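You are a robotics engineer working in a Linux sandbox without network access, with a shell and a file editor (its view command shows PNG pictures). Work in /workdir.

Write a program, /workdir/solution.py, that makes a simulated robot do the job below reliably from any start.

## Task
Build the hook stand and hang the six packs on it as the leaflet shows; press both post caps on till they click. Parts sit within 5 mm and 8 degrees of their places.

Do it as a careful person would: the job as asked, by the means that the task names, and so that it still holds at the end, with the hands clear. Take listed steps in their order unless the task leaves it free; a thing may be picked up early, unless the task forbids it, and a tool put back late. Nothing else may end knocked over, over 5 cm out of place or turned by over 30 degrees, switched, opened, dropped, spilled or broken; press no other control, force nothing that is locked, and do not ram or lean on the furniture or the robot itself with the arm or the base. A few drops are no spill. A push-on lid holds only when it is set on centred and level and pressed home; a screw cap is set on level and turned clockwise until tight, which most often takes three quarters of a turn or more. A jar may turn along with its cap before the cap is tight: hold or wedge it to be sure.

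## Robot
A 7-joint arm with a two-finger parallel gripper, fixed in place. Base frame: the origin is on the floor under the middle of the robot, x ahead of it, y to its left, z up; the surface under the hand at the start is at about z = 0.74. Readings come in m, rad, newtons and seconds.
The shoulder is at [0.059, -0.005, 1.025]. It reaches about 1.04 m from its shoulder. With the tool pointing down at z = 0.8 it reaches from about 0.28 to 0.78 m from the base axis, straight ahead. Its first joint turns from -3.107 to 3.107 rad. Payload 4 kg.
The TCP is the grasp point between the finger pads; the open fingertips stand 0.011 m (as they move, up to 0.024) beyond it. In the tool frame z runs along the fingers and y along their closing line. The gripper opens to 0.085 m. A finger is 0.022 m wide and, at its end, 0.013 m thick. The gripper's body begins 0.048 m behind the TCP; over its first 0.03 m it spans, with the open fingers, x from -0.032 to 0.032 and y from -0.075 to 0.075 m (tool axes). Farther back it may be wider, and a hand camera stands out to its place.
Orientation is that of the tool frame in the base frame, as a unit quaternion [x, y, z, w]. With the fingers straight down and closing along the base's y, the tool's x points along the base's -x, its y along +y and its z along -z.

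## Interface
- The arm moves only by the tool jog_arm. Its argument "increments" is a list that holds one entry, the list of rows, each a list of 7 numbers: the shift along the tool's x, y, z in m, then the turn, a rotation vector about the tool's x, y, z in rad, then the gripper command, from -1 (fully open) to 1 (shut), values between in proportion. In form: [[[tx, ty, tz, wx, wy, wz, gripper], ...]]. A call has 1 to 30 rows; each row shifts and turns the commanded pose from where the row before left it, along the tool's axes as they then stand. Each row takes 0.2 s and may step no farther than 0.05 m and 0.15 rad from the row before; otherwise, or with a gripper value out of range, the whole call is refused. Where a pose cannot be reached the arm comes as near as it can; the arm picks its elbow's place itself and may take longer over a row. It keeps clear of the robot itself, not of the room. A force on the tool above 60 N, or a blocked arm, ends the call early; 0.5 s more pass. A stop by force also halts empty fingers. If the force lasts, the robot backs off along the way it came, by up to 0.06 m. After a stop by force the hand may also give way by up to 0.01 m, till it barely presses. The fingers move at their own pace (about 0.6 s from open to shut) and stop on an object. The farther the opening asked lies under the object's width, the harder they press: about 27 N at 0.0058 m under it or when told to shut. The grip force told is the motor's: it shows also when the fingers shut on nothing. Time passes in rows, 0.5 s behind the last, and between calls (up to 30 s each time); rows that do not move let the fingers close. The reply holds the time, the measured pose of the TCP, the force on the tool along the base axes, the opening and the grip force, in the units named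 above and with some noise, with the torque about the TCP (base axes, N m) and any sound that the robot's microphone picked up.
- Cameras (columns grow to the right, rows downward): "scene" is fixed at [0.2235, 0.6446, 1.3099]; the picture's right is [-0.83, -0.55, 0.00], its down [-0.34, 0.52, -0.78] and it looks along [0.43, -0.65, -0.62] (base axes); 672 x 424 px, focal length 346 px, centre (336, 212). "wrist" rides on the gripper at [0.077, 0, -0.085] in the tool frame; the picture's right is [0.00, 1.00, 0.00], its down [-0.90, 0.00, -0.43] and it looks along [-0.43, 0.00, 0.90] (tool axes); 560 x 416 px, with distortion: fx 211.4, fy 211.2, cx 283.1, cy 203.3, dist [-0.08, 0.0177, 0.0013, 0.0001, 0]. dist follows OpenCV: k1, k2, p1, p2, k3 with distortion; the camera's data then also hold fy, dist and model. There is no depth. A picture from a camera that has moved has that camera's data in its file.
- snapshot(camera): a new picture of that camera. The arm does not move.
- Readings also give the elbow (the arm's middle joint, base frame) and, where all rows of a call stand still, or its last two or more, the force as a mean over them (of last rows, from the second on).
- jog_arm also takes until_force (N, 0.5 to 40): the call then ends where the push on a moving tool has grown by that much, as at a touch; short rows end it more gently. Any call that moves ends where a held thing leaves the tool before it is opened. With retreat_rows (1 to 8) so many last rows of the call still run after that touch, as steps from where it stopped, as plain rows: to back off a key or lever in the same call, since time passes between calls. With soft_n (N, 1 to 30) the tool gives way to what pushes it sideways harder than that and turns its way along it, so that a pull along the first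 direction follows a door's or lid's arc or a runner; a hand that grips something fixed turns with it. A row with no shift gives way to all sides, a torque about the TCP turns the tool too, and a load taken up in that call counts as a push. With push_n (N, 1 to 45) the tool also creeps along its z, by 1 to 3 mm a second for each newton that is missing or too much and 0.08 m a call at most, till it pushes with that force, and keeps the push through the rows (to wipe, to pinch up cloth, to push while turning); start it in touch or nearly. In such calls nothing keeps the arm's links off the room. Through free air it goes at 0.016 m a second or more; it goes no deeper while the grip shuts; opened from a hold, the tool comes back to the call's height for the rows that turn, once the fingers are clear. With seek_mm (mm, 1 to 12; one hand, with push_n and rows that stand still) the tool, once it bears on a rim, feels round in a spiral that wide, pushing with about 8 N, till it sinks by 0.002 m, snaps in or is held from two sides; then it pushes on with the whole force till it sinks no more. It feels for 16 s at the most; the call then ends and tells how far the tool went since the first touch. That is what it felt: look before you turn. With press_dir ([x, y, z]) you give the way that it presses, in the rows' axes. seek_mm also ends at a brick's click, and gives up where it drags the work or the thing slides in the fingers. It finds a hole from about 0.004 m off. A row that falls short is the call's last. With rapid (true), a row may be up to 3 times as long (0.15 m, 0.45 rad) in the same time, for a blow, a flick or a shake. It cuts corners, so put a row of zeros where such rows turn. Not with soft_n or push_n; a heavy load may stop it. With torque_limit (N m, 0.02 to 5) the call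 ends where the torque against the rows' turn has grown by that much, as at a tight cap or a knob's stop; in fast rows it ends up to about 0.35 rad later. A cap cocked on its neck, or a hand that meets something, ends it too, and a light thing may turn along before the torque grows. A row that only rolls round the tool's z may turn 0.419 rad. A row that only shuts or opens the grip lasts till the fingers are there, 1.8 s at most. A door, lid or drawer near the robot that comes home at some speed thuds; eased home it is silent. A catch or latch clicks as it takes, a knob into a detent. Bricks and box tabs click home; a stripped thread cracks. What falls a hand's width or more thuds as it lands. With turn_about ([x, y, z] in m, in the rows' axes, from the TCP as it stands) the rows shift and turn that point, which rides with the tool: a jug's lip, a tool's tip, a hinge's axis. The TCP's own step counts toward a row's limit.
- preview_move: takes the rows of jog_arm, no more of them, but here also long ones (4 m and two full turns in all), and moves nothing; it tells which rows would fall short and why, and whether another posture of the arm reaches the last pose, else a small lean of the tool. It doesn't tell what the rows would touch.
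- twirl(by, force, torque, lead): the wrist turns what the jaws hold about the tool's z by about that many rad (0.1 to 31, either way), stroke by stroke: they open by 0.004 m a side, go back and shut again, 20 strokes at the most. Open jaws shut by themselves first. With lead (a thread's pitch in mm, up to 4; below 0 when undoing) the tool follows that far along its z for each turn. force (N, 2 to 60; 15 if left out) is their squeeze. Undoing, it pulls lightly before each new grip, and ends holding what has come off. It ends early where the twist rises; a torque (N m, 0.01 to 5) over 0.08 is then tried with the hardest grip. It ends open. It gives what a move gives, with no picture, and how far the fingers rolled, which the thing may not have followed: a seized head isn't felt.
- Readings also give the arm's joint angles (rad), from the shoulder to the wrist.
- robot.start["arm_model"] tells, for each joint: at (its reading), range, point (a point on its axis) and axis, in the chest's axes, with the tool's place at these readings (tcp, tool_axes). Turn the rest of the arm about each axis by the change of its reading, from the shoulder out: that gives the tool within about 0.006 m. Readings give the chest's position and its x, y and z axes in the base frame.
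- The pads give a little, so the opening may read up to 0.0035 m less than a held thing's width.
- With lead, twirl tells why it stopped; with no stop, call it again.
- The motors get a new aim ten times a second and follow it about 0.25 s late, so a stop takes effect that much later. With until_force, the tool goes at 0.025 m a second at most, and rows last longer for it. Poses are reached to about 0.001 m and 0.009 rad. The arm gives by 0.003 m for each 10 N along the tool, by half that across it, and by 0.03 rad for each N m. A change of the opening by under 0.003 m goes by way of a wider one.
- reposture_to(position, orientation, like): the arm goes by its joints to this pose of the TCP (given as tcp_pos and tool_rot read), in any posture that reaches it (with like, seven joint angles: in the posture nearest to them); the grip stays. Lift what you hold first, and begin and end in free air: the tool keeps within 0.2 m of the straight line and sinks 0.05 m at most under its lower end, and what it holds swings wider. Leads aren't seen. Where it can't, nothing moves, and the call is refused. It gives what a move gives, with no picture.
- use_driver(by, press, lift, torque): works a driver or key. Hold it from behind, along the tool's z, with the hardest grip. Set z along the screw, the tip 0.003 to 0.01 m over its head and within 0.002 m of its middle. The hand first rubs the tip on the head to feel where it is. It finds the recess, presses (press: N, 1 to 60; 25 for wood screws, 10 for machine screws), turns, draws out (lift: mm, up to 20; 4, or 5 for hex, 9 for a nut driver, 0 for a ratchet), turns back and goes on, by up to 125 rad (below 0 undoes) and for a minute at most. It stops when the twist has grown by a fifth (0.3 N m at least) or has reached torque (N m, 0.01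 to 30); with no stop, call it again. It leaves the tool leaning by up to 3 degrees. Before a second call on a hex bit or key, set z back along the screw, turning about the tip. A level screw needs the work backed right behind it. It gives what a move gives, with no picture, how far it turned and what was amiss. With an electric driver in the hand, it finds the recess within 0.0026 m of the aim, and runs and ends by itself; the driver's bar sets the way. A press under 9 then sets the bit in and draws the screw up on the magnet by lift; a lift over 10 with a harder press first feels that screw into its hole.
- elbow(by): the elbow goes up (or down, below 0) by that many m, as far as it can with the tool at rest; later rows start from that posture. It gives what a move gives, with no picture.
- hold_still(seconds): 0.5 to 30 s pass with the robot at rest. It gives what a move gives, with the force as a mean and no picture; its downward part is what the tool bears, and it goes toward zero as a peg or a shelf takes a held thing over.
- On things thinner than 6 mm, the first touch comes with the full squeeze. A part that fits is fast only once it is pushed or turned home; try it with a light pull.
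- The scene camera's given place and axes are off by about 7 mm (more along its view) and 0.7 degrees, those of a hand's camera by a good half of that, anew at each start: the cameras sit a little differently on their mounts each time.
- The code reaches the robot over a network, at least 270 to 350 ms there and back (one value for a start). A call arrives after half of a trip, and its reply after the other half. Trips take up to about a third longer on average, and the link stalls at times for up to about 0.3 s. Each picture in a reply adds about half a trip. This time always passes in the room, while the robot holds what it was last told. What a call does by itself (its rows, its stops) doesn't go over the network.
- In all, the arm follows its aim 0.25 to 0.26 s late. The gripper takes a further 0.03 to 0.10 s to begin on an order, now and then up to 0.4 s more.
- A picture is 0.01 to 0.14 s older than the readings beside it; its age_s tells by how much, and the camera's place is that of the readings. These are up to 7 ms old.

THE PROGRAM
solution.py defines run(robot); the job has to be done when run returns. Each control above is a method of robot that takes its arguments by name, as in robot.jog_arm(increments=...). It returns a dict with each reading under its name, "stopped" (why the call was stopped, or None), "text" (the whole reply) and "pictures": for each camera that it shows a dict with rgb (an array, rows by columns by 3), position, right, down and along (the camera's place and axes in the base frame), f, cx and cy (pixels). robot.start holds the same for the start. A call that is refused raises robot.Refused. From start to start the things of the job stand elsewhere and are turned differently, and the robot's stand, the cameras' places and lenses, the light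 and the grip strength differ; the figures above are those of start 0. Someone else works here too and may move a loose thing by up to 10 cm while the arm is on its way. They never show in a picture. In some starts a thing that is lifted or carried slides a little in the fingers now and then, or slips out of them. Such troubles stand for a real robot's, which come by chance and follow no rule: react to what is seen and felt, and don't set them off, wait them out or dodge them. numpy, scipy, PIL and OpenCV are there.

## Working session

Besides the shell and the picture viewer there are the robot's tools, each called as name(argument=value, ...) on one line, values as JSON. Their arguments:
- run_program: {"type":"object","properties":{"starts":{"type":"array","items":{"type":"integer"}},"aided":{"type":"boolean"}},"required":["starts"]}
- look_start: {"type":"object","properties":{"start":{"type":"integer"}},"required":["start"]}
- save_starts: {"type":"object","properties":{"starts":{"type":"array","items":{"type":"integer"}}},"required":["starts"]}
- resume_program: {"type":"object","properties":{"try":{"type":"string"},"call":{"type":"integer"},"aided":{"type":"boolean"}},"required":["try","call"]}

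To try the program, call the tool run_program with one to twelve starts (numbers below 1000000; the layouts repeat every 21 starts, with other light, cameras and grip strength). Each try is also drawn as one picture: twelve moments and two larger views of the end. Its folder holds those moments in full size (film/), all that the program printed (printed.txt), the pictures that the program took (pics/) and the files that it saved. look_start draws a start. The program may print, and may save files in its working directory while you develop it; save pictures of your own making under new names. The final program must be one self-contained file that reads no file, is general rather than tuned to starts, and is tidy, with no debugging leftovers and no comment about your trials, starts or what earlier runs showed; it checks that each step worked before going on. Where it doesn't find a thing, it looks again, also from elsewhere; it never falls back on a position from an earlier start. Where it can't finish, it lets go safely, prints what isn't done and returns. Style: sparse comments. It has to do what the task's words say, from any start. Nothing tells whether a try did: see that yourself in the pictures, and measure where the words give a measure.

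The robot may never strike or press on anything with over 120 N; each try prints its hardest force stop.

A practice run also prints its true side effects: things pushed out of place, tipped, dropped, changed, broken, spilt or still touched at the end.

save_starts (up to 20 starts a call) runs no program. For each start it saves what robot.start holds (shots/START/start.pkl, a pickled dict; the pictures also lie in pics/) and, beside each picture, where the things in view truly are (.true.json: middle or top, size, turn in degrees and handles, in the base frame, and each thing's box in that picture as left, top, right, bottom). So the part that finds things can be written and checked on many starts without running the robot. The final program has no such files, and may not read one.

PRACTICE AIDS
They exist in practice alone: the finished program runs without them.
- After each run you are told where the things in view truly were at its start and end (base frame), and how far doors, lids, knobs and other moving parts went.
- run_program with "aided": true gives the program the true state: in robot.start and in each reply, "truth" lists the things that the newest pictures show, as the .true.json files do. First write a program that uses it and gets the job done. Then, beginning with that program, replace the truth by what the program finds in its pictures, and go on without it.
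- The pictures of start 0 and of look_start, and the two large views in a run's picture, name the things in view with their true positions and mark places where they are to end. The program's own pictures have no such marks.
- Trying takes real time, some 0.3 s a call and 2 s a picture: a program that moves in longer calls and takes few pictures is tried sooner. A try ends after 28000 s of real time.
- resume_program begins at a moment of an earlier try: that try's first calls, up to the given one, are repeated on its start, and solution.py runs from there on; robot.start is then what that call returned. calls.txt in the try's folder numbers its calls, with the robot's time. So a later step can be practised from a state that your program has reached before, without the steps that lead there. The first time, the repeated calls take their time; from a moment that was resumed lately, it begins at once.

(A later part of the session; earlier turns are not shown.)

```bash
cd /workdir; wc -l src/*.py tmp/*.py; cat src/a_geom.py src/b_models.py
```

```text
   92 src/a_geom.py
  167 src/b_models.py
  236 src/c_vision.py
   91 src/d_kin.py
   63 src/e_world.py
  177 src/f_arm.py
   38 tmp/dev.py
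   17 tmp/fake.py
   42 tmp/geo.py
   40 tmp/lib0.py
   38 tmp/lib1.py
   13 tmp/mont.py
   23 tmp/survey.py
   17 tmp/t1.py
    9 tmp/tt.py
 1063 total
"""Builds the hook stand and hangs the six packs on it as the leaflet shows."""
import itertools

import cv2
import numpy as np
from scipy import ndimage
from scipy.sparse import csgraph
from scipy.spatial import ConvexHull
from scipy.spatial.transform import Rotation

MM = 1e-3
DEG = np.pi / 180
X, Y, Z = np.eye(3)
TABLE = 0.74


# ---------------------------------------------------------------- poses

def unit(v):
    v = np.asarray(v, float)
    return v / np.maximum(np.linalg.norm(v, axis=-1, keepdims=True), 1e-12)


def pose(p=(0, 0, 0), R=np.eye(3)):
    p, R = np.asarray(p, float), np.asarray(R, float)
    T = np.zeros(np.broadcast_shapes(p.shape[:-1], R.shape[:-2]) + (4, 4))
    T[..., :3, :3], T[..., :3, 3], T[..., 3, 3] = R, p, 1
    return T


def turn(vector):
    return Rotation.from_rotvec(vector).as_matrix()


def rot(axis, angle):
    return pose(R=turn(np.multiply.outer(angle, axis)))


def at(x=0.0, y=0.0, z=0.0):
    """A shift given in millimetres."""
    return pose(np.array([x, y, z]) * MM)


def inv(T):
    R = np.swapaxes(T[..., :3, :3], -1, -2)
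    return pose(-(R @ T[..., :3, 3:])[..., 0], R)


def apply(T, points):
    points = np.asarray(points, float)
    if points.ndim == 1:
        return T[..., :3, :3] @ points + T[..., :3, 3]
    return points @ np.swapaxes(T[..., :3, :3], -1, -2) + T[..., None, :3, 3]


def shifted(T, d):
    return pose(d) @ T


def twist(T):
    return np.r_[T[:3, 3], Rotation.from_matrix(T[:3, :3]).as_rotvec()]


def untwist(x):
    return pose(x[..., :3], turn(x[..., 3:]))


def apart(A, B):
    x = twist(inv(A) @ B)
    return np.linalg.norm(x[:3]), np.linalg.norm(x[3:])


def heading(v):
    return np.arctan2(v[..., 1], v[..., 0])


def wrap(angle):
    return (angle + np.pi) % (2 * np.pi) - np.pi


def axes_from(z, x):
    z = unit(z)
    x = unit(x - z * (z @ x))
    return np.array([x, np.cross(z, x), z]).T


def between(A, B, n):
    """The n poses that lead evenly from A to B."""
    s = np.arange(1, n + 1)[:, None] / n
    x = twist(inv(A) @ B)
    return A @ untwist(s * x)


# ---------------------------------------------------------------- shapes (given in millimetres)

class Solid:
    """A convex piece: its faces as half-spaces, and its edges with the faces that meet there."""

    def __init__(self, corners):
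        self.corners = np.asarray(corners, float).reshape(-1, 3) * MM
        hull = ConvexHull(self.corners)
        eq = hull.equations
        same = (eq[:, :3] @ eq[:, :3].T > 1 - 1e-7).argmax(1)
        self.planes = eq[np.unique(same)]
        self.triangles, self.normals = self.corners[hull.simplices], eq[:, :3]
        self.edges = [(*self.corners[np.delete(hull.simplices[i], k)], eq[i, :3], eq[j, :3])
                      for i, row in enumerate(hull.neighbors) for k, j in enumerate(row) if same[i] < same[j]]


def box(x, y, z):
    span = [v if isinstance(v, tuple) else (-v, v) for v in (x, y, z)]
    return Solid(list(itertools.product(*span)))


def rod(a, b, ra, rb=None, sides=20):
    a, b = np.array(a, float), np.array(b, float)
    R = axes_from(b - a, X if abs(unit(b - a)[0]) < 0.9 else Y)
    angle = np.arange(sides) * 2 * np.pi / sides
    ring = np.c_[np.cos(angle), np.sin(angle)] @ R[:, :2].T * 1.005
    return Solid(np.r_[a + ring * ra, b + ring * (rb or ra)])


def upright(x, y, z, ra, rb=None):
    return rod((x, y, z[0]), (x, y, z[1]), ra, rb)


def slab(half, outline, x=0):
    return Solid([(x + s * half, y, z) for s in (-1, 1) for y, z in outline])


class Shape:
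    """A set of solids with points along their edges and over their faces.

    Marks are printed edges: (point, point, face normal, way out of the part's colour).
    """

    def __init__(self, solids, marks=(), step=2.5, patch=6.0, paint=None):
        self.solids = solids
        self.planes = np.concatenate([s.planes for s in solids])
        self.first = np.cumsum([0] + [len(s.planes) for s in solids[:-1]])
        self.corners = np.concatenate([s.corners for s in solids])
        self.centre = (self.corners.min(0) + self.corners.max(0)) / 2
        self.radius = np.linalg.norm(self.corners - self.centre, axis=1).max()
        if step:
            self._sample_edges(marks, step * MM)
        if patch:
            self._sample_faces(patch * MM, paint)

    def depth(self, points):
        return np.maximum.reduceat(points @ self.planes[:, :3].T + self.planes[:, 3], self.first, axis=1)

    def _sample_edges(self, marks, step):
        rows = []
        lines = [(k, *e) for k, s in enumerate(self.solids) for e in s.edges]
        for k, a, b, n, m in lines + [(-1, np.array(a) * MM, np.array(b) * MM, n, m) for a, b, n, m in marks]:
            count = max(1, round(np.linalg.norm(b - a) / step))
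            rows += [np.r_[a + (b - a) * (i + 0.5) / count, unit(b - a), n, m, k] for i in range(count)]
        rows = np.array(rows)
        depth = self.depth(rows[:, :3])
        depth[np.arange(len(rows)), rows[:, 12].astype(int)] = 1
        rows = rows[(depth.min(1) > 0.1 * MM) | (rows[:, 12] < 0)]
        self.edge, self.along, self.side_a, self.side_b = np.split(rows[:, :12], 4, axis=1)
        self.mark = rows[:, 12] < 0
        self.sharp = (self.side_a * self.side_b).sum(1) < 0.8

    def _sample_faces(self, patch, paint):
        rows = []
        for k, s in enumerate(self.solids):
            area = np.linalg.norm(np.cross(*np.swapaxes(s.triangles[:, 1:] - s.triangles[:, :1], 0, 1)), axis=1) / 2
            count = max(4, round(area.sum() / patch ** 2))
            i = np.arange(count) + 0.5
            face = np.searchsorted(np.cumsum(area), i / count * area.sum())
            u, v = np.sqrt(i * 0.7548777 % 1)[:, None], (i * 0.5698403 % 1)[:, None]
            a, b, c = np.swapaxes(s.triangles[face], 0, 1)
            p = a * (1 - u) + u * (b * (1 - v) + c * v)
            depth = self.depth(p)
            depth[:, k] = 1
            rows.append(np.c_[p, s.normals[face] * area.sum() / count][depth.min(1) > 0.1 * MM])
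        self.skin, self.skin_area = np.split(np.concatenate(rows), 2, axis=1)
        self.tint = paint(self.skin / MM, unit(self.skin_area)) if paint else np.ones(len(self.skin))

    def blocks(self, eye, points, grow=0.0, short=1.5 * MM):
        """Which of the sight lines from eye to the points pass through the shape."""
        ray = points - eye
        rate = ray @ self.planes[:, :3].T
        rate[np.abs(rate) < 1e-12] = 1e-12
        t = -(self.planes[:, :3] @ eye + self.planes[:, 3] - grow) / rate
        enter = np.maximum.reduceat(np.where(rate < 0, t, 0), self.first, axis=1)
        leave = np.minimum.reduceat(np.where(rate > 0, t, np.inf), self.first, axis=1)
        return ((enter < leave) & (enter < 1 - short / np.linalg.norm(ray, axis=1)[:, None])).any(1)


def ring_marks(centre, radius, normal, sides=16):
    R = axes_from(normal, X)
    angle = np.arange(2 * sides + 1) * np.pi / sides
    way = np.c_[np.cos(angle), np.sin(angle)] @ R[:, :2].T
    points = np.array(centre) + way * radius / np.cos(np.pi / sides)
    return [(points[i], points[i + 2], normal, -way[i + 1]) for i in range(0, 2 * sides, 2)]


def outline_marks(corners, normal):
    corners = np.array(corners, float)
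    return [(a, b, normal, unit((a + b) / 2 - corners.mean(0))) for a, b in zip(corners, np.roll(corners, 1, 0))]


POST_X, POST_Y, PLATE, SOCKET_TOP = 128, 40, 6, 46
POST_LENGTH, SHOULDER = 194, 150
NOTCH_FLOOR, CLIP_DEPTH = 24, 22
HOLE_Z, HOLE_RADIUS, ROD_RADIUS = 83, 7, 2.5
ROD = np.array([[0, -6.4, 6.5], [0, -88.5, 10], [0, -100.5, 17]])

BASE = Shape([box(150, 75, (0, PLATE))] + [upright(s * POST_X, POST_Y, (PLATE, SOCKET_TOP), 15) for s in (-1, 1)],
             step=5, patch=0)
STRIP = Shape([box(135, (-69, -47), (PLATE - 0.1, PLATE))], step=5, patch=8)
POST = Shape([upright(0, 0, (0, SHOULDER), 8), upright(0, 0, (SHOULDER, POST_LENGTH - 5), 5),
              upright(0, 0, (POST_LENGTH - 5, POST_LENGTH), 5, 3)], step=4)
BAR = Shape([box(117, 3, (0, NOTCH_FLOOR))] + [upright(s * POST_X, 0, (0, 30), 11.5) for s in (-1, 1)]
            + [Solid([(x, y, z) for y in (-3, 3) for x, z in
                      ((a, NOTCH_FLOOR), (b, NOTCH_FLOOR), (a + 2, 29), (b - 2, 29))])
               for a, b in ((-119, -91), (-69, -51), (-29, -11), (11, 29), (51, 69), (91, 119))], step=4)
CAP = Shape([upright(0, 0, (0, 16), 11), upright(0, 0, (16, 20), 11, 7)], patch=4)
HOOK = Shape([slab(9.5, [(s * 6.4, 0), (s * 5.6, 0), (s * 3.4, 4), (s * 3.4, CLIP_DEPTH), (s * 6.4, CLIP_DEPTH)])
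              for s in (-1, 1)]
             + [box(9.5, 6.4, (CLIP_DEPTH, 25)), box(9.5, 3, (25, 41)),
                rod(ROD[0], ROD[1], ROD_RADIUS), rod(ROD[1], ROD[2], ROD_RADIUS)], step=2, patch=4)
PACK = Shape([box(25, 10, (0, 66)), box(25, 1, (66, 98))],
             [m for s in (-1, 1) for m in ring_marks((0, s, HOLE_Z), HOLE_RADIUS, s * Y)
              + [((-24, s * 10, z), (24, s * 10, z), s * Y, way) for z, way in ((12, Z), (42, -Z))]],
             paint=lambda p, n: 1.0 - (np.abs(n[:, 1]) > 0.9) * (((p[:, 2] > 12) & (p[:, 2] < 42))
                                                                 | (np.hypot(p[:, 0], p[:, 2] - HOLE_Z) < HOLE_RADIUS)))
SIGN = Shape([box(95, 2, (47, 97))] + [box((x - w, x + w), d, z) for x in (-40, 40)
                                       for w, d, z in ((10, 6.4, (0, 25)), (6, 3, (25, 47)))], step=0)
SIGN_FACE = Shape([box(95, 2, (47, 82))], step=4, patch=8)


def finger_tip(opening):
    """How far the fingertips stand beyond the TCP, in mm, at an opening in mm."""
    return np.sqrt(57.5 ** 2 - (opening / 2 - 5.7) ** 2) - 33


def link(half, a, b, r):
    angle = np.arange(8) * np.pi / 4
    return slab(half, [(y + r * np.cos(t), z + r * np.sin(t)) for y, z in (a, b) for t in angle])


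MOUNT = pose(np.array([77, 0, -85]) * MM, axes_from([-0.4311, 0, 0.9024], Y))


def hand_solids(opening):
    a, tip = opening / 2, finger_tip(opening)
    finger = [slab(11, [(a, tip), (a + 8, tip), (a + 13, tip - 5), (a + 13, tip - 38), (a, tip - 38)]),
              slab(14, [(a + 2, tip - 36), (a + 14, tip - 30), (a + 32, tip - 49), (a + 28, tip - 57), (a + 2, tip - 50)]),
              link(19.5, (13.2, -77.5), (a + 7.5, tip - 44.5), 6),
              link(14, (62, -89.5), (68, -39), 6.5), link(11, (30.6, -83.5), (62, -89.5), 7)]
    camera = Solid(apply(MOUNT, box(18, 22, (-28, -1)).corners) / MM)
    return (finger + [Solid(s.corners * [1, -1, 1] / MM) for s in finger]
            + [box(30, 38, (-100, -56)), rod((0, 0, -85), (0, 0, -150), 38, 44, 12), camera,
               box((35, 80), 22, (-135, -108)), box((40, 82), 46, (-190, -135)), box((-58, -35), 20, (-135, -95))])
```

```bash
cd /workdir; cat src/c_vision.py
```

```text
# ---------------------------------------------------------------- pictures

def soft(x, edge, width):
    return np.clip((x - edge) / width + 0.5, 0, 1)


# For each colour: a plain contrast that falls at its border, and how surely a pixel has it.
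CONTRAST = {
    'blue': lambda r, g, b: b - r,
    'green': lambda r, g, b: g - (r + r + b) / 3,
    'orange': lambda r, g, b: r - g,
    'red': lambda r, g, b: r - g,
    'yellow': lambda r, g, b: (g - b) * 0.8,
    'dark': lambda r, g, b: -(r + g) / 2,
    'wood': lambda r, g, b: (r - b) - 0.5 * r,
    'white': lambda r, g, b: b,
}
MATCH = {
    'blue': lambda r, g, b: soft((b - r) / (b + 15), 0.33, 0.2) * soft((b - g) / (b + 15), 0.2, 0.15),
    'green': lambda r, g, b: soft((g - np.maximum(r, b)) / (g + 15), 0.2, 0.16),
    'orange': lambda r, g, b: soft((r - g) / (r + 15), 0.37, 0.12) * soft((g - b) / (r + 15), 0.08, 0.08),
    'red': lambda r, g, b: soft((r - g) / (r + 15), 0.42, 0.2) * (1 - soft((g - b) / (r + 15), 0.1, 0.08)),
    'yellow': lambda r, g, b: soft((g - b) / (g + 15), 0.45, 0.2) * soft(g / (r + 1), 0.9, 0.08) * soft(r / (g + 1), 0.8, 0.1),
    'dark': lambda r, g, b: (1 - soft(r, 85, 40)) * (1 - soft(np.abs(r - b) + np.abs(r - g), 24, 16)),
    'wood': lambda r, g, b: soft((r - b) / (r + 10), 0.3, 0.12) * (1 - soft(np.abs((r - g) / (r + 10) - 0.21), 0.15, 0.06)),
}
HANDS = {}


def hand_shape(opening):
    key = int(round(opening))
    if key not in HANDS:
        HANDS[key] = Shape(hand_solids(key), step=0, patch=0)
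    return HANDS[key]


class Lens:
    """What is learnt about a camera at this start: how it really sits, and its colour gains."""

    def __init__(self, mount=None):
        self.mount, self.fix, self.gain, self.hidden = mount, np.eye(4), np.ones(3, np.float32), {}


class Picture:
    def __init__(self, data, lens, opening=85.0):
        self.raw, self.lens, self.opening = np.ascontiguousarray(data['rgb'], np.uint8), lens, opening
        self.given = pose(data['position'], axes_from(data['along'], np.array(data['right'])))
        self.focal = np.array([data['f'], data.get('fy', data['f'])])
        self.middle = np.array([data['cx'], data['cy']])
        self.dist = np.array(data.get('dist', np.zeros(5)), float)
        self.cache = {}

    @property
    def T(self):
        return self.given @ self.lens.fix

    @property
    def tool(self):
        return self.given @ inv(self.lens.mount)

    def layer(self, kind, colour=None):
        if (kind, colour) not in self.cache:
            rgb = self.raw * self.lens.gain
            if kind == 'match':
                rgb = cv2.GaussianBlur(rgb, (0, 0), 0.6)
            table = MATCH if kind == 'match' else CONTRAST
            self.cache[kind, colour] = table[colour](*np.moveaxis(rgb, 2, 0)).astype(np.float32) if colour else rgb
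        return self.cache[kind, colour]

    def pixels(self, points):
        T = self.T
        c = (points - T[:3, 3]) @ T[:3, :3]
        depth = np.maximum(c[..., 2], 1e-3)
        x, y = c[..., 0] / depth, c[..., 1] / depth
        rr = np.minimum(x * x + y * y, 9)
        k1, k2, p1, p2, k3 = self.dist
        gain = 1 + rr * (k1 + rr * (k2 + rr * k3))
        u, v = x * gain + 2 * p1 * x * y + p2 * (rr + 2 * x * x), y * gain + p1 * (rr + 2 * y * y) + 2 * p2 * x * y
        return np.where((rr < 9)[..., None], np.stack([u, v], -1) * self.focal + self.middle, -1e4)

    def rays(self, uv):
        flat = cv2.undistortPointsIter((np.reshape(uv, (-1, 1, 2)) - self.middle) / self.focal, np.eye(3), self.dist,
                                       None, None, (3, 20, 1e-8))[:, 0]
        return unit(np.c_[flat, np.ones(len(flat))])

    @staticmethod
    def sample(image, uv, outside=0.0):
        flat = uv.reshape(-1, 2).astype(np.float32)
        grid = np.resize(flat, (-(-len(flat) // 1024), 1024, 2))
        out = cv2.remap(image, grid, None, cv2.INTER_LINEAR, borderValue=(outside,) * 3)
        return out.reshape((-1,) + image.shape[2:])[:len(flat)].reshape(uv.shape[:-1] + image.shape[2:])

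    @property
    def clear(self):
        """1 where the hand does not hide the room."""
        key = round(self.opening / 2) * 2
        if key not in self.lens.hidden:
            h, w = self.raw.shape[:2]
            free = np.ones((h // 4, w // 4), np.float32)
            if self.lens.mount is not None:
                uv = np.mgrid[:h // 4, :w // 4][::-1].reshape(2, -1).T * 4 + 1.5
                eye = self.lens.mount @ self.lens.fix
                fingers = Shape(hand_shape(key).solids[:12], step=0, patch=0)
                free[:] = ~fingers.blocks(eye[:3, 3], apply(eye, self.rays(uv)), 2.5 * MM).reshape(free.shape)
            self.lens.hidden[key] = cv2.resize(free, (w, h))
        return self.lens.hidden[key]

    def in_frame(self, uv, border=3):
        h, w = self.raw.shape[:2]
        return (uv[..., 0] > border) & (uv[..., 0] < w - 1 - border) & (uv[..., 1] > border) & (uv[..., 1] < h - 1 - border)

    def hides(self, points, others=()):
        eye, hidden = self.T[:3, 3], np.zeros(len(points), bool)
        if self.lens.mount is not None:
            back = inv(self.tool)
            fingers = hand_shape(self.opening)
            hidden = fingers.blocks(apply(back, eye + 0.01 * self.T[:3, 2]), apply(back, points), 1 * MM, 0)
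        for shape, T in others:
            back = inv(T)
            hidden |= shape.blocks(apply(back, eye), apply(back, points), 1 * MM, 3 * MM)
        return hidden


# ---------------------------------------------------------------- fitting shapes to pictures

def edge_matches(shape, colour, T, pic, span, others=()):
    """Pairs the shape's visible edge points with the picture's edges within span pixels.

    Gives the points, how their offset across the edge changes as they move, the offset and the edge's strength.
    """
    eye = apply(inv(T), pic.T[:3, 3])
    sight = shape.edge - eye
    front_a, front_b = (shape.side_a * sight).sum(1) < 0, (shape.side_b * sight).sum(1) < 0
    rim = (front_a != front_b) & ~shape.mark
    crease = front_a & front_b & shape.sharp & ~shape.mark & (colour is None)
    keep = np.nonzero(rim | crease | shape.mark & ((shape.side_a * unit(sight)).sum(1) < -0.2))[0]
    keep = keep[pic.in_frame(pic.pixels(apply(T, shape.edge[keep])))]
    across = np.cross(unit(sight[keep]), shape.along[keep])
    wide = np.linalg.norm(across, axis=1) > 0.25
    keep, across = keep[wide], unit(across[wide])
    out = np.where(shape.mark[keep, None], shape.side_b[keep], shape.side_a[keep] + shape.side_b[keep])
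    across *= np.sign((across * out).sum(1))[:, None]
    local = shape.edge[keep]
    seen = ~shape.blocks(eye, local, -0.1 * MM) & ~pic.hides(apply(T, local), others)
    if colour:
        seen &= shape.mark[keep] | ~shape.blocks(eye, local + across * 1.5 * MM, short=-1)
    points, keep, across = apply(T, local[seen]), keep[seen], across[seen] @ T[:3, :3].T
    if not len(points):
        return points, points, np.zeros(0), np.zeros(0)
    uv = pic.pixels(points)
    slope = np.stack([pic.pixels(points + d * 1e-5) - uv for d in np.eye(3)], -1) / 1e-5
    tangent = unit(np.einsum('nij,nj->ni', slope, shape.along[keep] @ T[:3, :3].T))
    normal = tangent[:, ::-1] * [1, -1]
    normal *= np.sign(np.einsum('ni,nij,nj->n', normal, slope, across))[:, None]
    steps = np.arange(-np.ceil(span) - 2, np.ceil(span) + 2.1, 0.5)
    spots = uv[:, None, None] + steps[:, None, None] * normal[:, None, None] + np.array([-1, 0, 1])[:, None] * tangent[:, None, None]
    profile = pic.sample(pic.layer('contrast', colour), spots).mean(2)
    rise = ndimage.gaussian_filter1d(profile, 1.2, axis=1, order=1, mode='nearest') * 2
    response = -rise if colour else np.sqrt((rise ** 2).mean(2))
    before, here, after = response[:, :-2], response[:, 1:-1], response[:, 2:]
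    peak = (here >= before) & (here > after) & (np.abs(steps[1:-1]) <= span) & pic.in_frame(spots[:, 1:-1, 1], 2)
    merit = np.where(peak, np.maximum(here, 0), 0) ** (1.0 if colour else 0.5) * np.exp(-(steps[1:-1] / span) ** 2)
    i, k = np.arange(len(uv)), merit.argmax(1)
    a, b, c = before[i, k], here[i, k], after[i, k]
    offset = steps[1:-1][k] + 0.25 * np.clip((a - c) / np.minimum(a - 2 * b + c, -1e-6), -1, 1)
    return points, np.einsum('ni,nij->nj', normal, slope), offset, np.where(merit[i, k] > 0, b, 0)


def firmness(strength):
    return np.clip((strength - 1.5) / 5, 0, 1)


def motion_rows(points, slope, T):
    g, p = slope @ T[:3, :3], apply(inv(T), points)
    return np.c_[g, np.cross(p, g)]


def robust_step(J, offset, weight, span, stiffness, pull):
    x, scale = np.zeros(J.shape[1]), span
    for _ in range(5):
        w = weight / (1 + ((offset - J @ x) / scale) ** 2) ** 2
        H = (J * w[:, None]).T @ J + stiffness
        x = np.linalg.solve(H, (J * w[:, None]).T @ offset + pull)
        scale = max(scale * 0.7, 0.7)
    return x, H


def fit(looks, T, pics, spans=(6, 4, 3, 2, 2), loose=(20, 20, 20, 20, 20, 20), frame=None, others=(), flat=False):
    """Refines the pose T by the edges in the pictures; gives it and the share of its edges that were found.

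    loose says in mm and degrees, along the axes of frame, how far the pose may well be off. With flat,
    the part stays upright.
    """
    start = T
    frame = T if frame is None else frame
    rel = inv(T) @ frame
    weights = 1 / (np.array(loose) * np.repeat([MM, DEG], 3)) ** 2 * 6
    for span in spans:
        found = [edge_matches(shape, colour, T, pic, span, others) for shape, colour in looks for pic in pics]
        points, slope, offset, strength = (np.concatenate(f) for f in zip(*found))
        if len(points) < 8:
            return start, 0.0
        J, F = motion_rows(points, slope, T @ rel), T @ rel
        stiffness, pull = np.diag(weights), weights * twist(inv(F) @ frame)
        if flat:
            up, lean = np.outer(F[2, :3], F[2, :3]), np.cross(T[:3, 2], Z) @ F[:3, :3]
            stiffness[3:, 3:] += 1e7 * (np.eye(3) - up)
            pull[3:] += 1e7 * lean
        x, _ = robust_step(J, offset, firmness(strength), span * 0.6, stiffness, pull)
        T = F @ untwist(x) @ inv(rel)
    return T, float(np.mean(firmness(strength) * np.exp(-(offset - J @ x) ** 2)))


def calibrate(lens, things, pics):
    """Finds how the hand camera sits, from things that lie flat on the table, seen from many sides."""
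    poses = [T for _, T in things]
    for span in (8, 6, 4, 3, 2, 2, 2):
        blocks, offsets, weights = [], [], []
        for k, (looks, _) in enumerate(things):
            for (shape, colour), pic in itertools.product(looks, pics):
                points, slope, offset, strength = edge_matches(shape, colour, poses[k], pic, span)
                J = np.zeros((len(points), 6 + 6 * len(things)))
                J[:, :6] = -motion_rows(points, slope, pic.T)
                J[:, 6 + 6 * k:12 + 6 * k] = motion_rows(points, slope, poses[k])
                blocks.append(J), offsets.append(offset), weights.append(firmness(strength))
        stiff = 6 / np.r_[[3 * MM] * 3, [0.4 * DEG] * 3, [1, 1, 0.5 * MM, 0.1 * DEG, 0.1 * DEG, 1] * len(things)] ** 2
        error = np.concatenate([twist(inv(lens.fix))] + [
            twist(inv(T) @ pose([*T[:2, 3], TABLE]) @ rot(Z, heading(T[:3, 0]))) for T in poses])
        x, _ = robust_step(np.concatenate(blocks), np.concatenate(offsets), np.concatenate(weights), span * 0.6,
                           np.diag(stiff), stiff * error)
        lens.fix = lens.fix @ untwist(x[:6])
        poses = [T @ untwist(d) for T, d in zip(poses, x[6:].reshape(-1, 6))]
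    lens.hidden.clear()
    return poses
```

```bash
cd /workdir; cat src/d_kin.py src/e_world.py src/f_arm.py
```

```text
# ---------------------------------------------------------------- kinematics

def euler(R, way):
    """Turns about z, y and z that make up R; way is the sign of the middle one."""
    return np.c_[heading(R[:, :, 2] * np.reshape(way, (-1, 1))), way * np.arccos(np.clip(R[:, 2, 2], -1, 1)),
                 np.arctan2(R[:, 2, 1] * way, -R[:, 2, 0] * way)]


class Kinematics:
    def __init__(self, start):
        m = start['arm_model']
        chest = pose(start['chest position'], np.array(start['chest axes']).T)
        self.lo, self.hi = np.array(m['range']).T
        self.lo, self.hi = self.lo + 0.06, self.hi - 0.06
        tool = chest @ pose(m['tcp'], Rotation.from_matrix(np.array(m['tool_axes']).T).as_matrix())
        self._set(apply(chest, m['point']), unit(np.array(m['axis']) @ chest[:3, :3].T), tool)
        tool, points, axes = self.forward(-np.array([m['at']]))
        self._set(points[0], axes[0], tool[0])
        height = self.points[:, 2]
        self.upper, self.fore, self.hand = height[3] - height[1], height[5] - height[3], tool[0, 2, 3] - height[5]
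        self.shoulder = np.r_[self.points[0, :2], height[1]]

    def _set(self, points, axes, tool):
        self.points, self.axes, self.tool = points, axes, tool
        self.skew = np.array([np.cross(np.eye(3), a) for a in axes])

    def forward(self, q):
        R, t = np.tile(np.eye(3), (len(q), 1, 1)), np.zeros((len(q), 3))
        points, axes = [], []
        for K, p, a, angle in zip(self.skew, self.points, self.axes, q.T[:, :, None, None]):
            points.append(R @ p + t)
            axes.append(R @ a)
            R = R @ (np.eye(3) + np.sin(angle) * K + (1 - np.cos(angle)) * (K @ K))
            t = points[-1] - R @ p
        return pose(t, R) @ self.tool, np.stack(points, 1), np.stack(axes, 1)

    def guesses(self, T):
        """Angles of an arm without offsets, for several swings of the elbow and both ways of the wrist."""
        w = T[:, :3, 3] - self.hand * T[:, :3, 2] - self.shoulder
        far = np.linalg.norm(w, axis=1)
        bend = np.arccos(np.clip((far ** 2 - self.upper ** 2 - self.fore ** 2) / (2 * self.upper * self.fore), -0.9, 0.99))
        lift = np.arccos(w[:, 2] / far) - np.arctan2(self.fore * np.sin(bend), self.upper + self.fore * np.cos(bend))
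        found = []
        for swing in (0, 0.25, -0.25, 0.5, -0.5, 0.9, -0.9):
            upper = turn(unit(w) * swing) @ (rot(Z, heading(w)) @ rot(Y, lift))[:, :3, :3]
            wrist = np.swapaxes(upper @ rot(Y, bend)[:, :3, :3], 1, 2) @ T[:, :3, :3] @ self.tool[:3, :3].T
            shoulder = euler(upper, np.where(np.cos(heading(upper[:, :, 2]) - heading(w)) < -0.5, -1, 1))
            found += [np.c_[shoulder, bend, euler(wrist, way)] for way in (1, -1)]
        return np.stack(found, 1) * np.sign(self.axes[:, 1] + self.axes[:, 2]), far < self.upper + self.fore

    def postures(self, T, near, tries=3):
        """The best few sets of angles for each pose, with their costs; inf where a pose is not reached."""
        q, within = self.guesses(T)
        beyond = np.maximum(np.maximum(self.lo - q, q - self.hi), 0).sum(-1)
        q = np.clip(q, self.lo, self.hi)
        order = np.argsort(self.cost(q, near) + 20 * beyond, axis=1)[:, :tries]
        q = np.take_along_axis(q, order[:, :, None], 1)
        use = within[:, None] & (np.take_along_axis(beyond, order, 1) < 0.2)
        cost = np.full(use.shape, np.inf)
        if use.any():
            q[use], reached = self.solve(T[np.nonzero(use)[0]], q[use], 5, relax=False)
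            cost[use] = np.where(reached, self.cost(q[use], near), np.inf)
        return q, cost

    def cost(self, q, near):
        return self.strain(q) + 0.15 * np.abs(q - near).max(-1)

    def solve(self, T, q, rounds=16, relax=True):
        """Angles near q for the poses T, and whether each pose is reached."""
        mid, half = (self.hi + self.lo) / 2, (self.hi - self.lo) / 2
        for k in range(rounds + 1):
            now, points, axes = self.forward(q)
            spin = Rotation.from_matrix(T[:, :3, :3] @ np.swapaxes(now[:, :3, :3], 1, 2)).as_rotvec()
            error = np.c_[T[:, :3, 3] - now[:, :3, 3], 0.3 * spin]
            if k == rounds:
                return q, np.linalg.norm(error, axis=1) < 1 * MM
            J = np.concatenate([np.cross(axes, now[:, None, :3, 3] - points), 0.3 * axes], 2)
            u = (q - mid) / half
            free = J * (1.02 - np.abs(u) ** 8)[:, :, None]
            back = free @ np.linalg.inv(np.swapaxes(J, 1, 2) @ free + 1e-4 * np.eye(6))
            ease = (-0.25 * u ** 9 - 0.05 * q * (np.arange(7) == 2)) * (relax and k < rounds - 5)
            step = ease + (back @ (error - (ease[:, None] @ J)[:, 0])[:, :, None])[:, :, 0]
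            q = np.clip(q + step / np.maximum(1, np.abs(step).max(1, keepdims=True) / 0.35), self.lo, self.hi)

    def strain(self, q):
        """A cost that grows near the joints' ends, the stretched elbow and the straight wrist."""
        room = np.minimum(q - self.lo, self.hi - q)
        return (np.exp(-room / 0.15).sum(-1) + 1.5 * np.exp(-(q[..., 5] / 0.3) ** 2) + 0.3 * np.abs(q[..., 2])
                + 0.6 * (q[..., 5] < 0))


# ---------------------------------------------------------------- keeping clear

class Cloud:
    """Points over a moving body, in small bunches so that far ones are ruled out at once."""

    def __init__(self, points, size=32):
        bunches = [points]
        while len(bunches[0]) > size:
            order = [b[np.argsort(b[:, np.ptp(b, axis=0).argmax()])] for b in bunches]
            bunches = [half for b in order for half in np.array_split(b, 2)]
        self.points = np.array([b[np.arange(len(bunches[0])) % len(b)] for b in bunches])
        self.centres = self.points.mean(1)
        self.radii = np.linalg.norm(self.points - self.centres[:, None], axis=2).max(1)


CLOUDS = {}


def hand_cloud(opening):
    key = int(round(opening))
    if key not in CLOUDS:
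        solids = hand_shape(key).solids
        pads, rest = Shape([solids[0], solids[5]], step=3.5, patch=4.5), Shape(solids[1:5] + solids[6:], step=0, patch=7)
        CLOUDS[key] = Cloud(np.r_[pads.edge, pads.skin, rest.skin, rest.corners])
    return CLOUDS[key]


def shape_cloud(shape):
    if shape not in CLOUDS:
        dense = Shape(shape.solids, step=0, patch=5)
        CLOUDS[shape] = Cloud(np.r_[dense.skin, dense.corners])
    return CLOUDS[shape]


def gap(cloud, poses, things, enough=20 * MM):
    """How far the cloud stays from the things (shape, pose) at each of its poses, up to enough."""
    least = np.full(len(poses), enough)
    centres = apply(poses, cloud.centres)
    for shape, T in things:
        near = np.linalg.norm(centres - apply(T, shape.centre), axis=2) - cloud.radii - shape.radius < enough
        i, k = np.nonzero(near)
        if len(i):
            back = inv(T)
            close = shape.depth(apply(back, centres[i, k])).min(1) - cloud.radii[k] < least[i]
            i, k = i[close], k[close]
            for s in range(0, len(i), 400):
                local = apply(back @ poses[i[s:s + 400]], cloud.points[k[s:s + 400]])
                np.minimum.at(least, i[s:s + 400], shape.depth(local.reshape(-1, 3)).reshape(len(local), -1).min(1))
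    return least


def arm_gap(joints, things):
    """How far the arm's links stay from the things; joints holds points on its axes."""
    s = np.linspace(0, 1, 7)[:, None]
    points = np.concatenate([joints[:, None, a] * (1 - s) + joints[:, None, b] * s for a, b in ((2, 3), (3, 5), (5, 6))], 1)
    least = np.full(len(points), np.inf)
    for shape, T in things:
        if (np.linalg.norm(points - apply(T, shape.centre), axis=2) < shape.radius + 0.08).any():
            depth = shape.depth(apply(inv(T), points.reshape(-1, 3))).reshape(len(points), -1)
            least = np.minimum(least, depth.min(1) - 0.05)
    return least


# ---------------------------------------------------------------- the arm

class Trouble(Exception):
    """A step did not go as planned."""


class Dropped(Trouble):
    """What the fingers held has left them."""


COLUMN = [(Shape([solid], step=0, patch=0), np.eye(4)) for solid in
          (upright(60, 0, (740, 1080), 55), box((-130, 140), 130, (680, 745)), upright(-55, 165, (740, 1700), 60))]


class Arm:
    def __init__(self, robot, obstacles):
        self.robot, self.obstacles = robot, obstacles
        self.kin = Kinematics(robot.start)
        self.lens = Lens(MOUNT)
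        self.command, self.load = -1.0, None
        self.note(robot.start)

    def note(self, reply):
        self.reply, self.stopped = reply, reply['stopped']
        self.T = pose(reply['tcp_pos'], Rotation.from_quat(reply['tool_rot']).as_matrix())
        self.q = np.array(reply['joint angles'])
        self.opening = reply['opening'] / MM
        self.force = np.array(reply['contact_force'])
        return reply

    def jog(self, rows, **options):
        rows = [[float(v) for v in row] + [self.command] for row in rows]
        return self.note(self.robot.jog_arm(increments=[rows], **options))

    def follow(self, poses, **options):
        """Runs through the poses, one a row; says whether it got to the end."""
        rows = [twist(inv(a) @ b) for a, b in zip([self.T, *poses], poses)]
        for k in range(0, len(rows), 30):
            self.jog(rows[k:k + 30], **options)
            if self.stopped:
                return False
        return True

    def line(self, *goals, step=0.025, **options):
        poses = [self.T]
        for goal in goals:
            far, angle = apart(poses[-1], goal)
            poses += list(between(poses[-1], goal, int(max(far / step, angle / 0.1)) + 1))
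        return self.follow(poses[1:], **options)

    def settle(self, goal, points=((0, 0, 0),), within=0.5 * MM):
        """Trims the pose till the given points of the tool are where the goal puts them."""
        for _ in range(3):
            if np.linalg.norm(apply(self.T, points) - apply(goal, points), axis=1).max() < within:
                break
            self.jog([twist(inv(self.T) @ between(self.T, goal, 1)[0]), np.zeros(6)])

    def fingers(self, opening):
        self.command = float(np.clip(1 - opening / 42.5, -1, 1))
        self.jog(np.zeros((1, 6)))

    def look(self):
        self.note(self.robot.hold_still(seconds=0.5))
        return Picture(self.robot.snapshot(camera='wrist')['pictures']['wrist'], self.lens, self.opening)

    def room(self, q, opening=None, load=None, enough=20 * MM):
        """The least gap between the room and the arm, the hand and its load, for each set of angles."""
        things = self.obstacles()
        T, joints, _ = self.kin.forward(q)
        least = np.minimum(arm_gap(joints, things),
                           gap(hand_cloud(self.opening if opening is None else opening), T, things + COLUMN, enough))
        if load is not None:
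            least = np.minimum(least, gap(shape_cloud(load[0]), T @ load[1], things + COLUMN, enough))
        return least

    def sweep(self, a, b):
        return a + np.linspace(0, 1, int(np.abs(b - a) @ [45, 45, 25, 35, 15, 20, 8]) + 3)[:, None] * (b - a)

    def free(self, a, b, margin):
        q = self.sweep(a, b)
        least = self.room(q, load=self.load, enough=margin)
        p = self.kin.forward(q)[0][:, :3, 3]
        need = np.minimum.reduce([np.full(len(q), margin)] + [
            least[k] - 1 * MM + 0.25 * np.linalg.norm(p - p[k], axis=1) for k in (0, -1)])
        return bool((least >= need - 1e-9).all())

    def route(self, goal):
        """A chain of postures to goal whose straight joins are free, or None."""
        nodes = [self.q, goal]
        for q in (self.q, goal):
            T = self.kin.forward(q[None])[0][0]
            inward = -unit(T[:3, 3] * [1, 1, 0]) * max(np.hypot(*T[:2, 3]) - 0.42, 0)
            lifts = np.array([shifted(T, Z * up + inward * share) for up, share in
                              ((0.05, 0), (0.12, 0), (0.08, 0.3), (0.16, 0.5), (0.22, 0.9))])
            near, reached = self.kin.solve(lifts, np.tile(q, (len(lifts), 1)), 10, relax=False)
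            nodes += list(near[reached & (np.abs(near - q).max(1) < 1.3)])
            nodes.append(np.array([heading(T[:3, 3]), 0.1, 0, 1.55, 0, 1.15, q[6]]))
        fit_for_use = self.room(np.array(nodes), load=self.load) > 12 * MM
        nodes = np.array([q for k, q in enumerate(nodes) if k < 2 or fit_for_use[k]])
        length = np.abs(nodes[:, None] - nodes) @ [1, 1, 0.5, 1, 0.3, 0.4, 0.1] + 0.7
        for margin in (25 * MM, 10 * MM):
            cost, checked = length.copy(), set()
            while True:
                far, before = csgraph.dijkstra(cost, indices=1, return_predecessors=True)
                if not np.isfinite(far[0]):
                    break
                chain = [0]
                while chain[-1] != 1:
                    chain.append(before[chain[-1]])
                for a, b in zip(chain, chain[1:]):
                    if (a, b) not in checked and not self.free(nodes[a], nodes[b], margin):
                        cost[a, b] = cost[b, a] = np.inf
                        break
                    checked.add((a, b))
                else:
                    return nodes[chain[1:]]
        return None

    def swing(self, goal, depth=0):
        """Goes by the joints, in as many stretches as the controller needs to take it straight."""
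        T = self.kin.forward(self.sweep(self.q, goal))[0]
        p, middle = T[:, :3, 3], (self.q + goal) / 2
        chord = unit(p[-1] - p[0])
        off = np.linalg.norm(p - p[0] - np.outer(np.clip((p - p[0]) @ chord, 0, np.linalg.norm(p[-1] - p[0])), chord), axis=1)
        if depth > 2 or off.max() < 0.15 and p[:, 2].min() > p[[0, -1], 2].min() - 0.035:
            try:
                self.note(self.robot.reposture_to(position=p[-1].tolist(), like=goal.tolist(),
                                                  orientation=Rotation.from_matrix(T[-1, :3, :3]).as_quat().tolist()))
            except self.robot.Refused:
                if depth > 1:
                    raise Trouble('the arm found no way') from None
            else:
                if self.stopped:
                    raise Trouble('the arm was stopped on its way')
                return
        self.swing(middle, depth + 1)
        self.swing(goal, depth + 1)

    def travel(self, goal):
        chain = self.route(goal)
        if chain is None:
            raise Trouble('no free way for the arm')
        for q in chain:
            self.swing(q)

    def choose(self, poses, costs, margin=15 * MM, opening=None):
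        """The cheapest of the poses that is reached with room to spare, and its angles."""
        q, cost = self.kin.postures(poses, self.q)
        cost = cost + np.asarray(costs)[:, None]
        order = [k for k in np.argsort(cost, axis=None) if np.isfinite(cost.flat[k])]
        for s in range(0, len(order), 12):
            some = q.reshape(-1, 7)[order[s:s + 12]]
            good = np.nonzero(self.room(some, opening, self.load, margin) >= margin)[0]
            if len(good):
                return order[s + good[0]] // q.shape[1], some[good[0]]
        return None, None

    def view(self, target, distance, side=None, slant=0.0, roll=None, floor=0.0):
        """Takes a picture of target from about that far, slanted from straight above towards the heading side."""
        inward = heading(-target)
        side = inward if side is None else side
        wish = Z * np.cos(slant) + np.sin(slant) * np.array([np.cos(side), np.sin(side), 0])
        poses, costs = [], []
        for lean, spin, scale in itertools.product((0, 0.25, 0.5, 0.75), np.arange(-3, 5) * np.pi / 4, (1, 1.25)):
            way = unit(wish + np.tan(lean) * np.array([np.cos(inward), np.sin(inward), 0]))
            yaw = (inward if roll is None else roll) + spin
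            camera = pose(target + way * distance * scale, axes_from(-way, np.array([-np.sin(yaw), np.cos(yaw), 0])))
            poses.append(camera @ rot(X, -0.08) @ inv(MOUNT))
            costs.append(2.5 * lean + (0.2 if roll is None else 1.0) * abs(spin) + 3 * (scale - 1)
                         + 100 * (poses[-1][2, 3] < floor))
        k, q = self.choose(np.array(poses), costs, 22 * MM)
        if k is None:
            raise Trouble('no place to look from')
        self.travel(q)
        return self.look()
```

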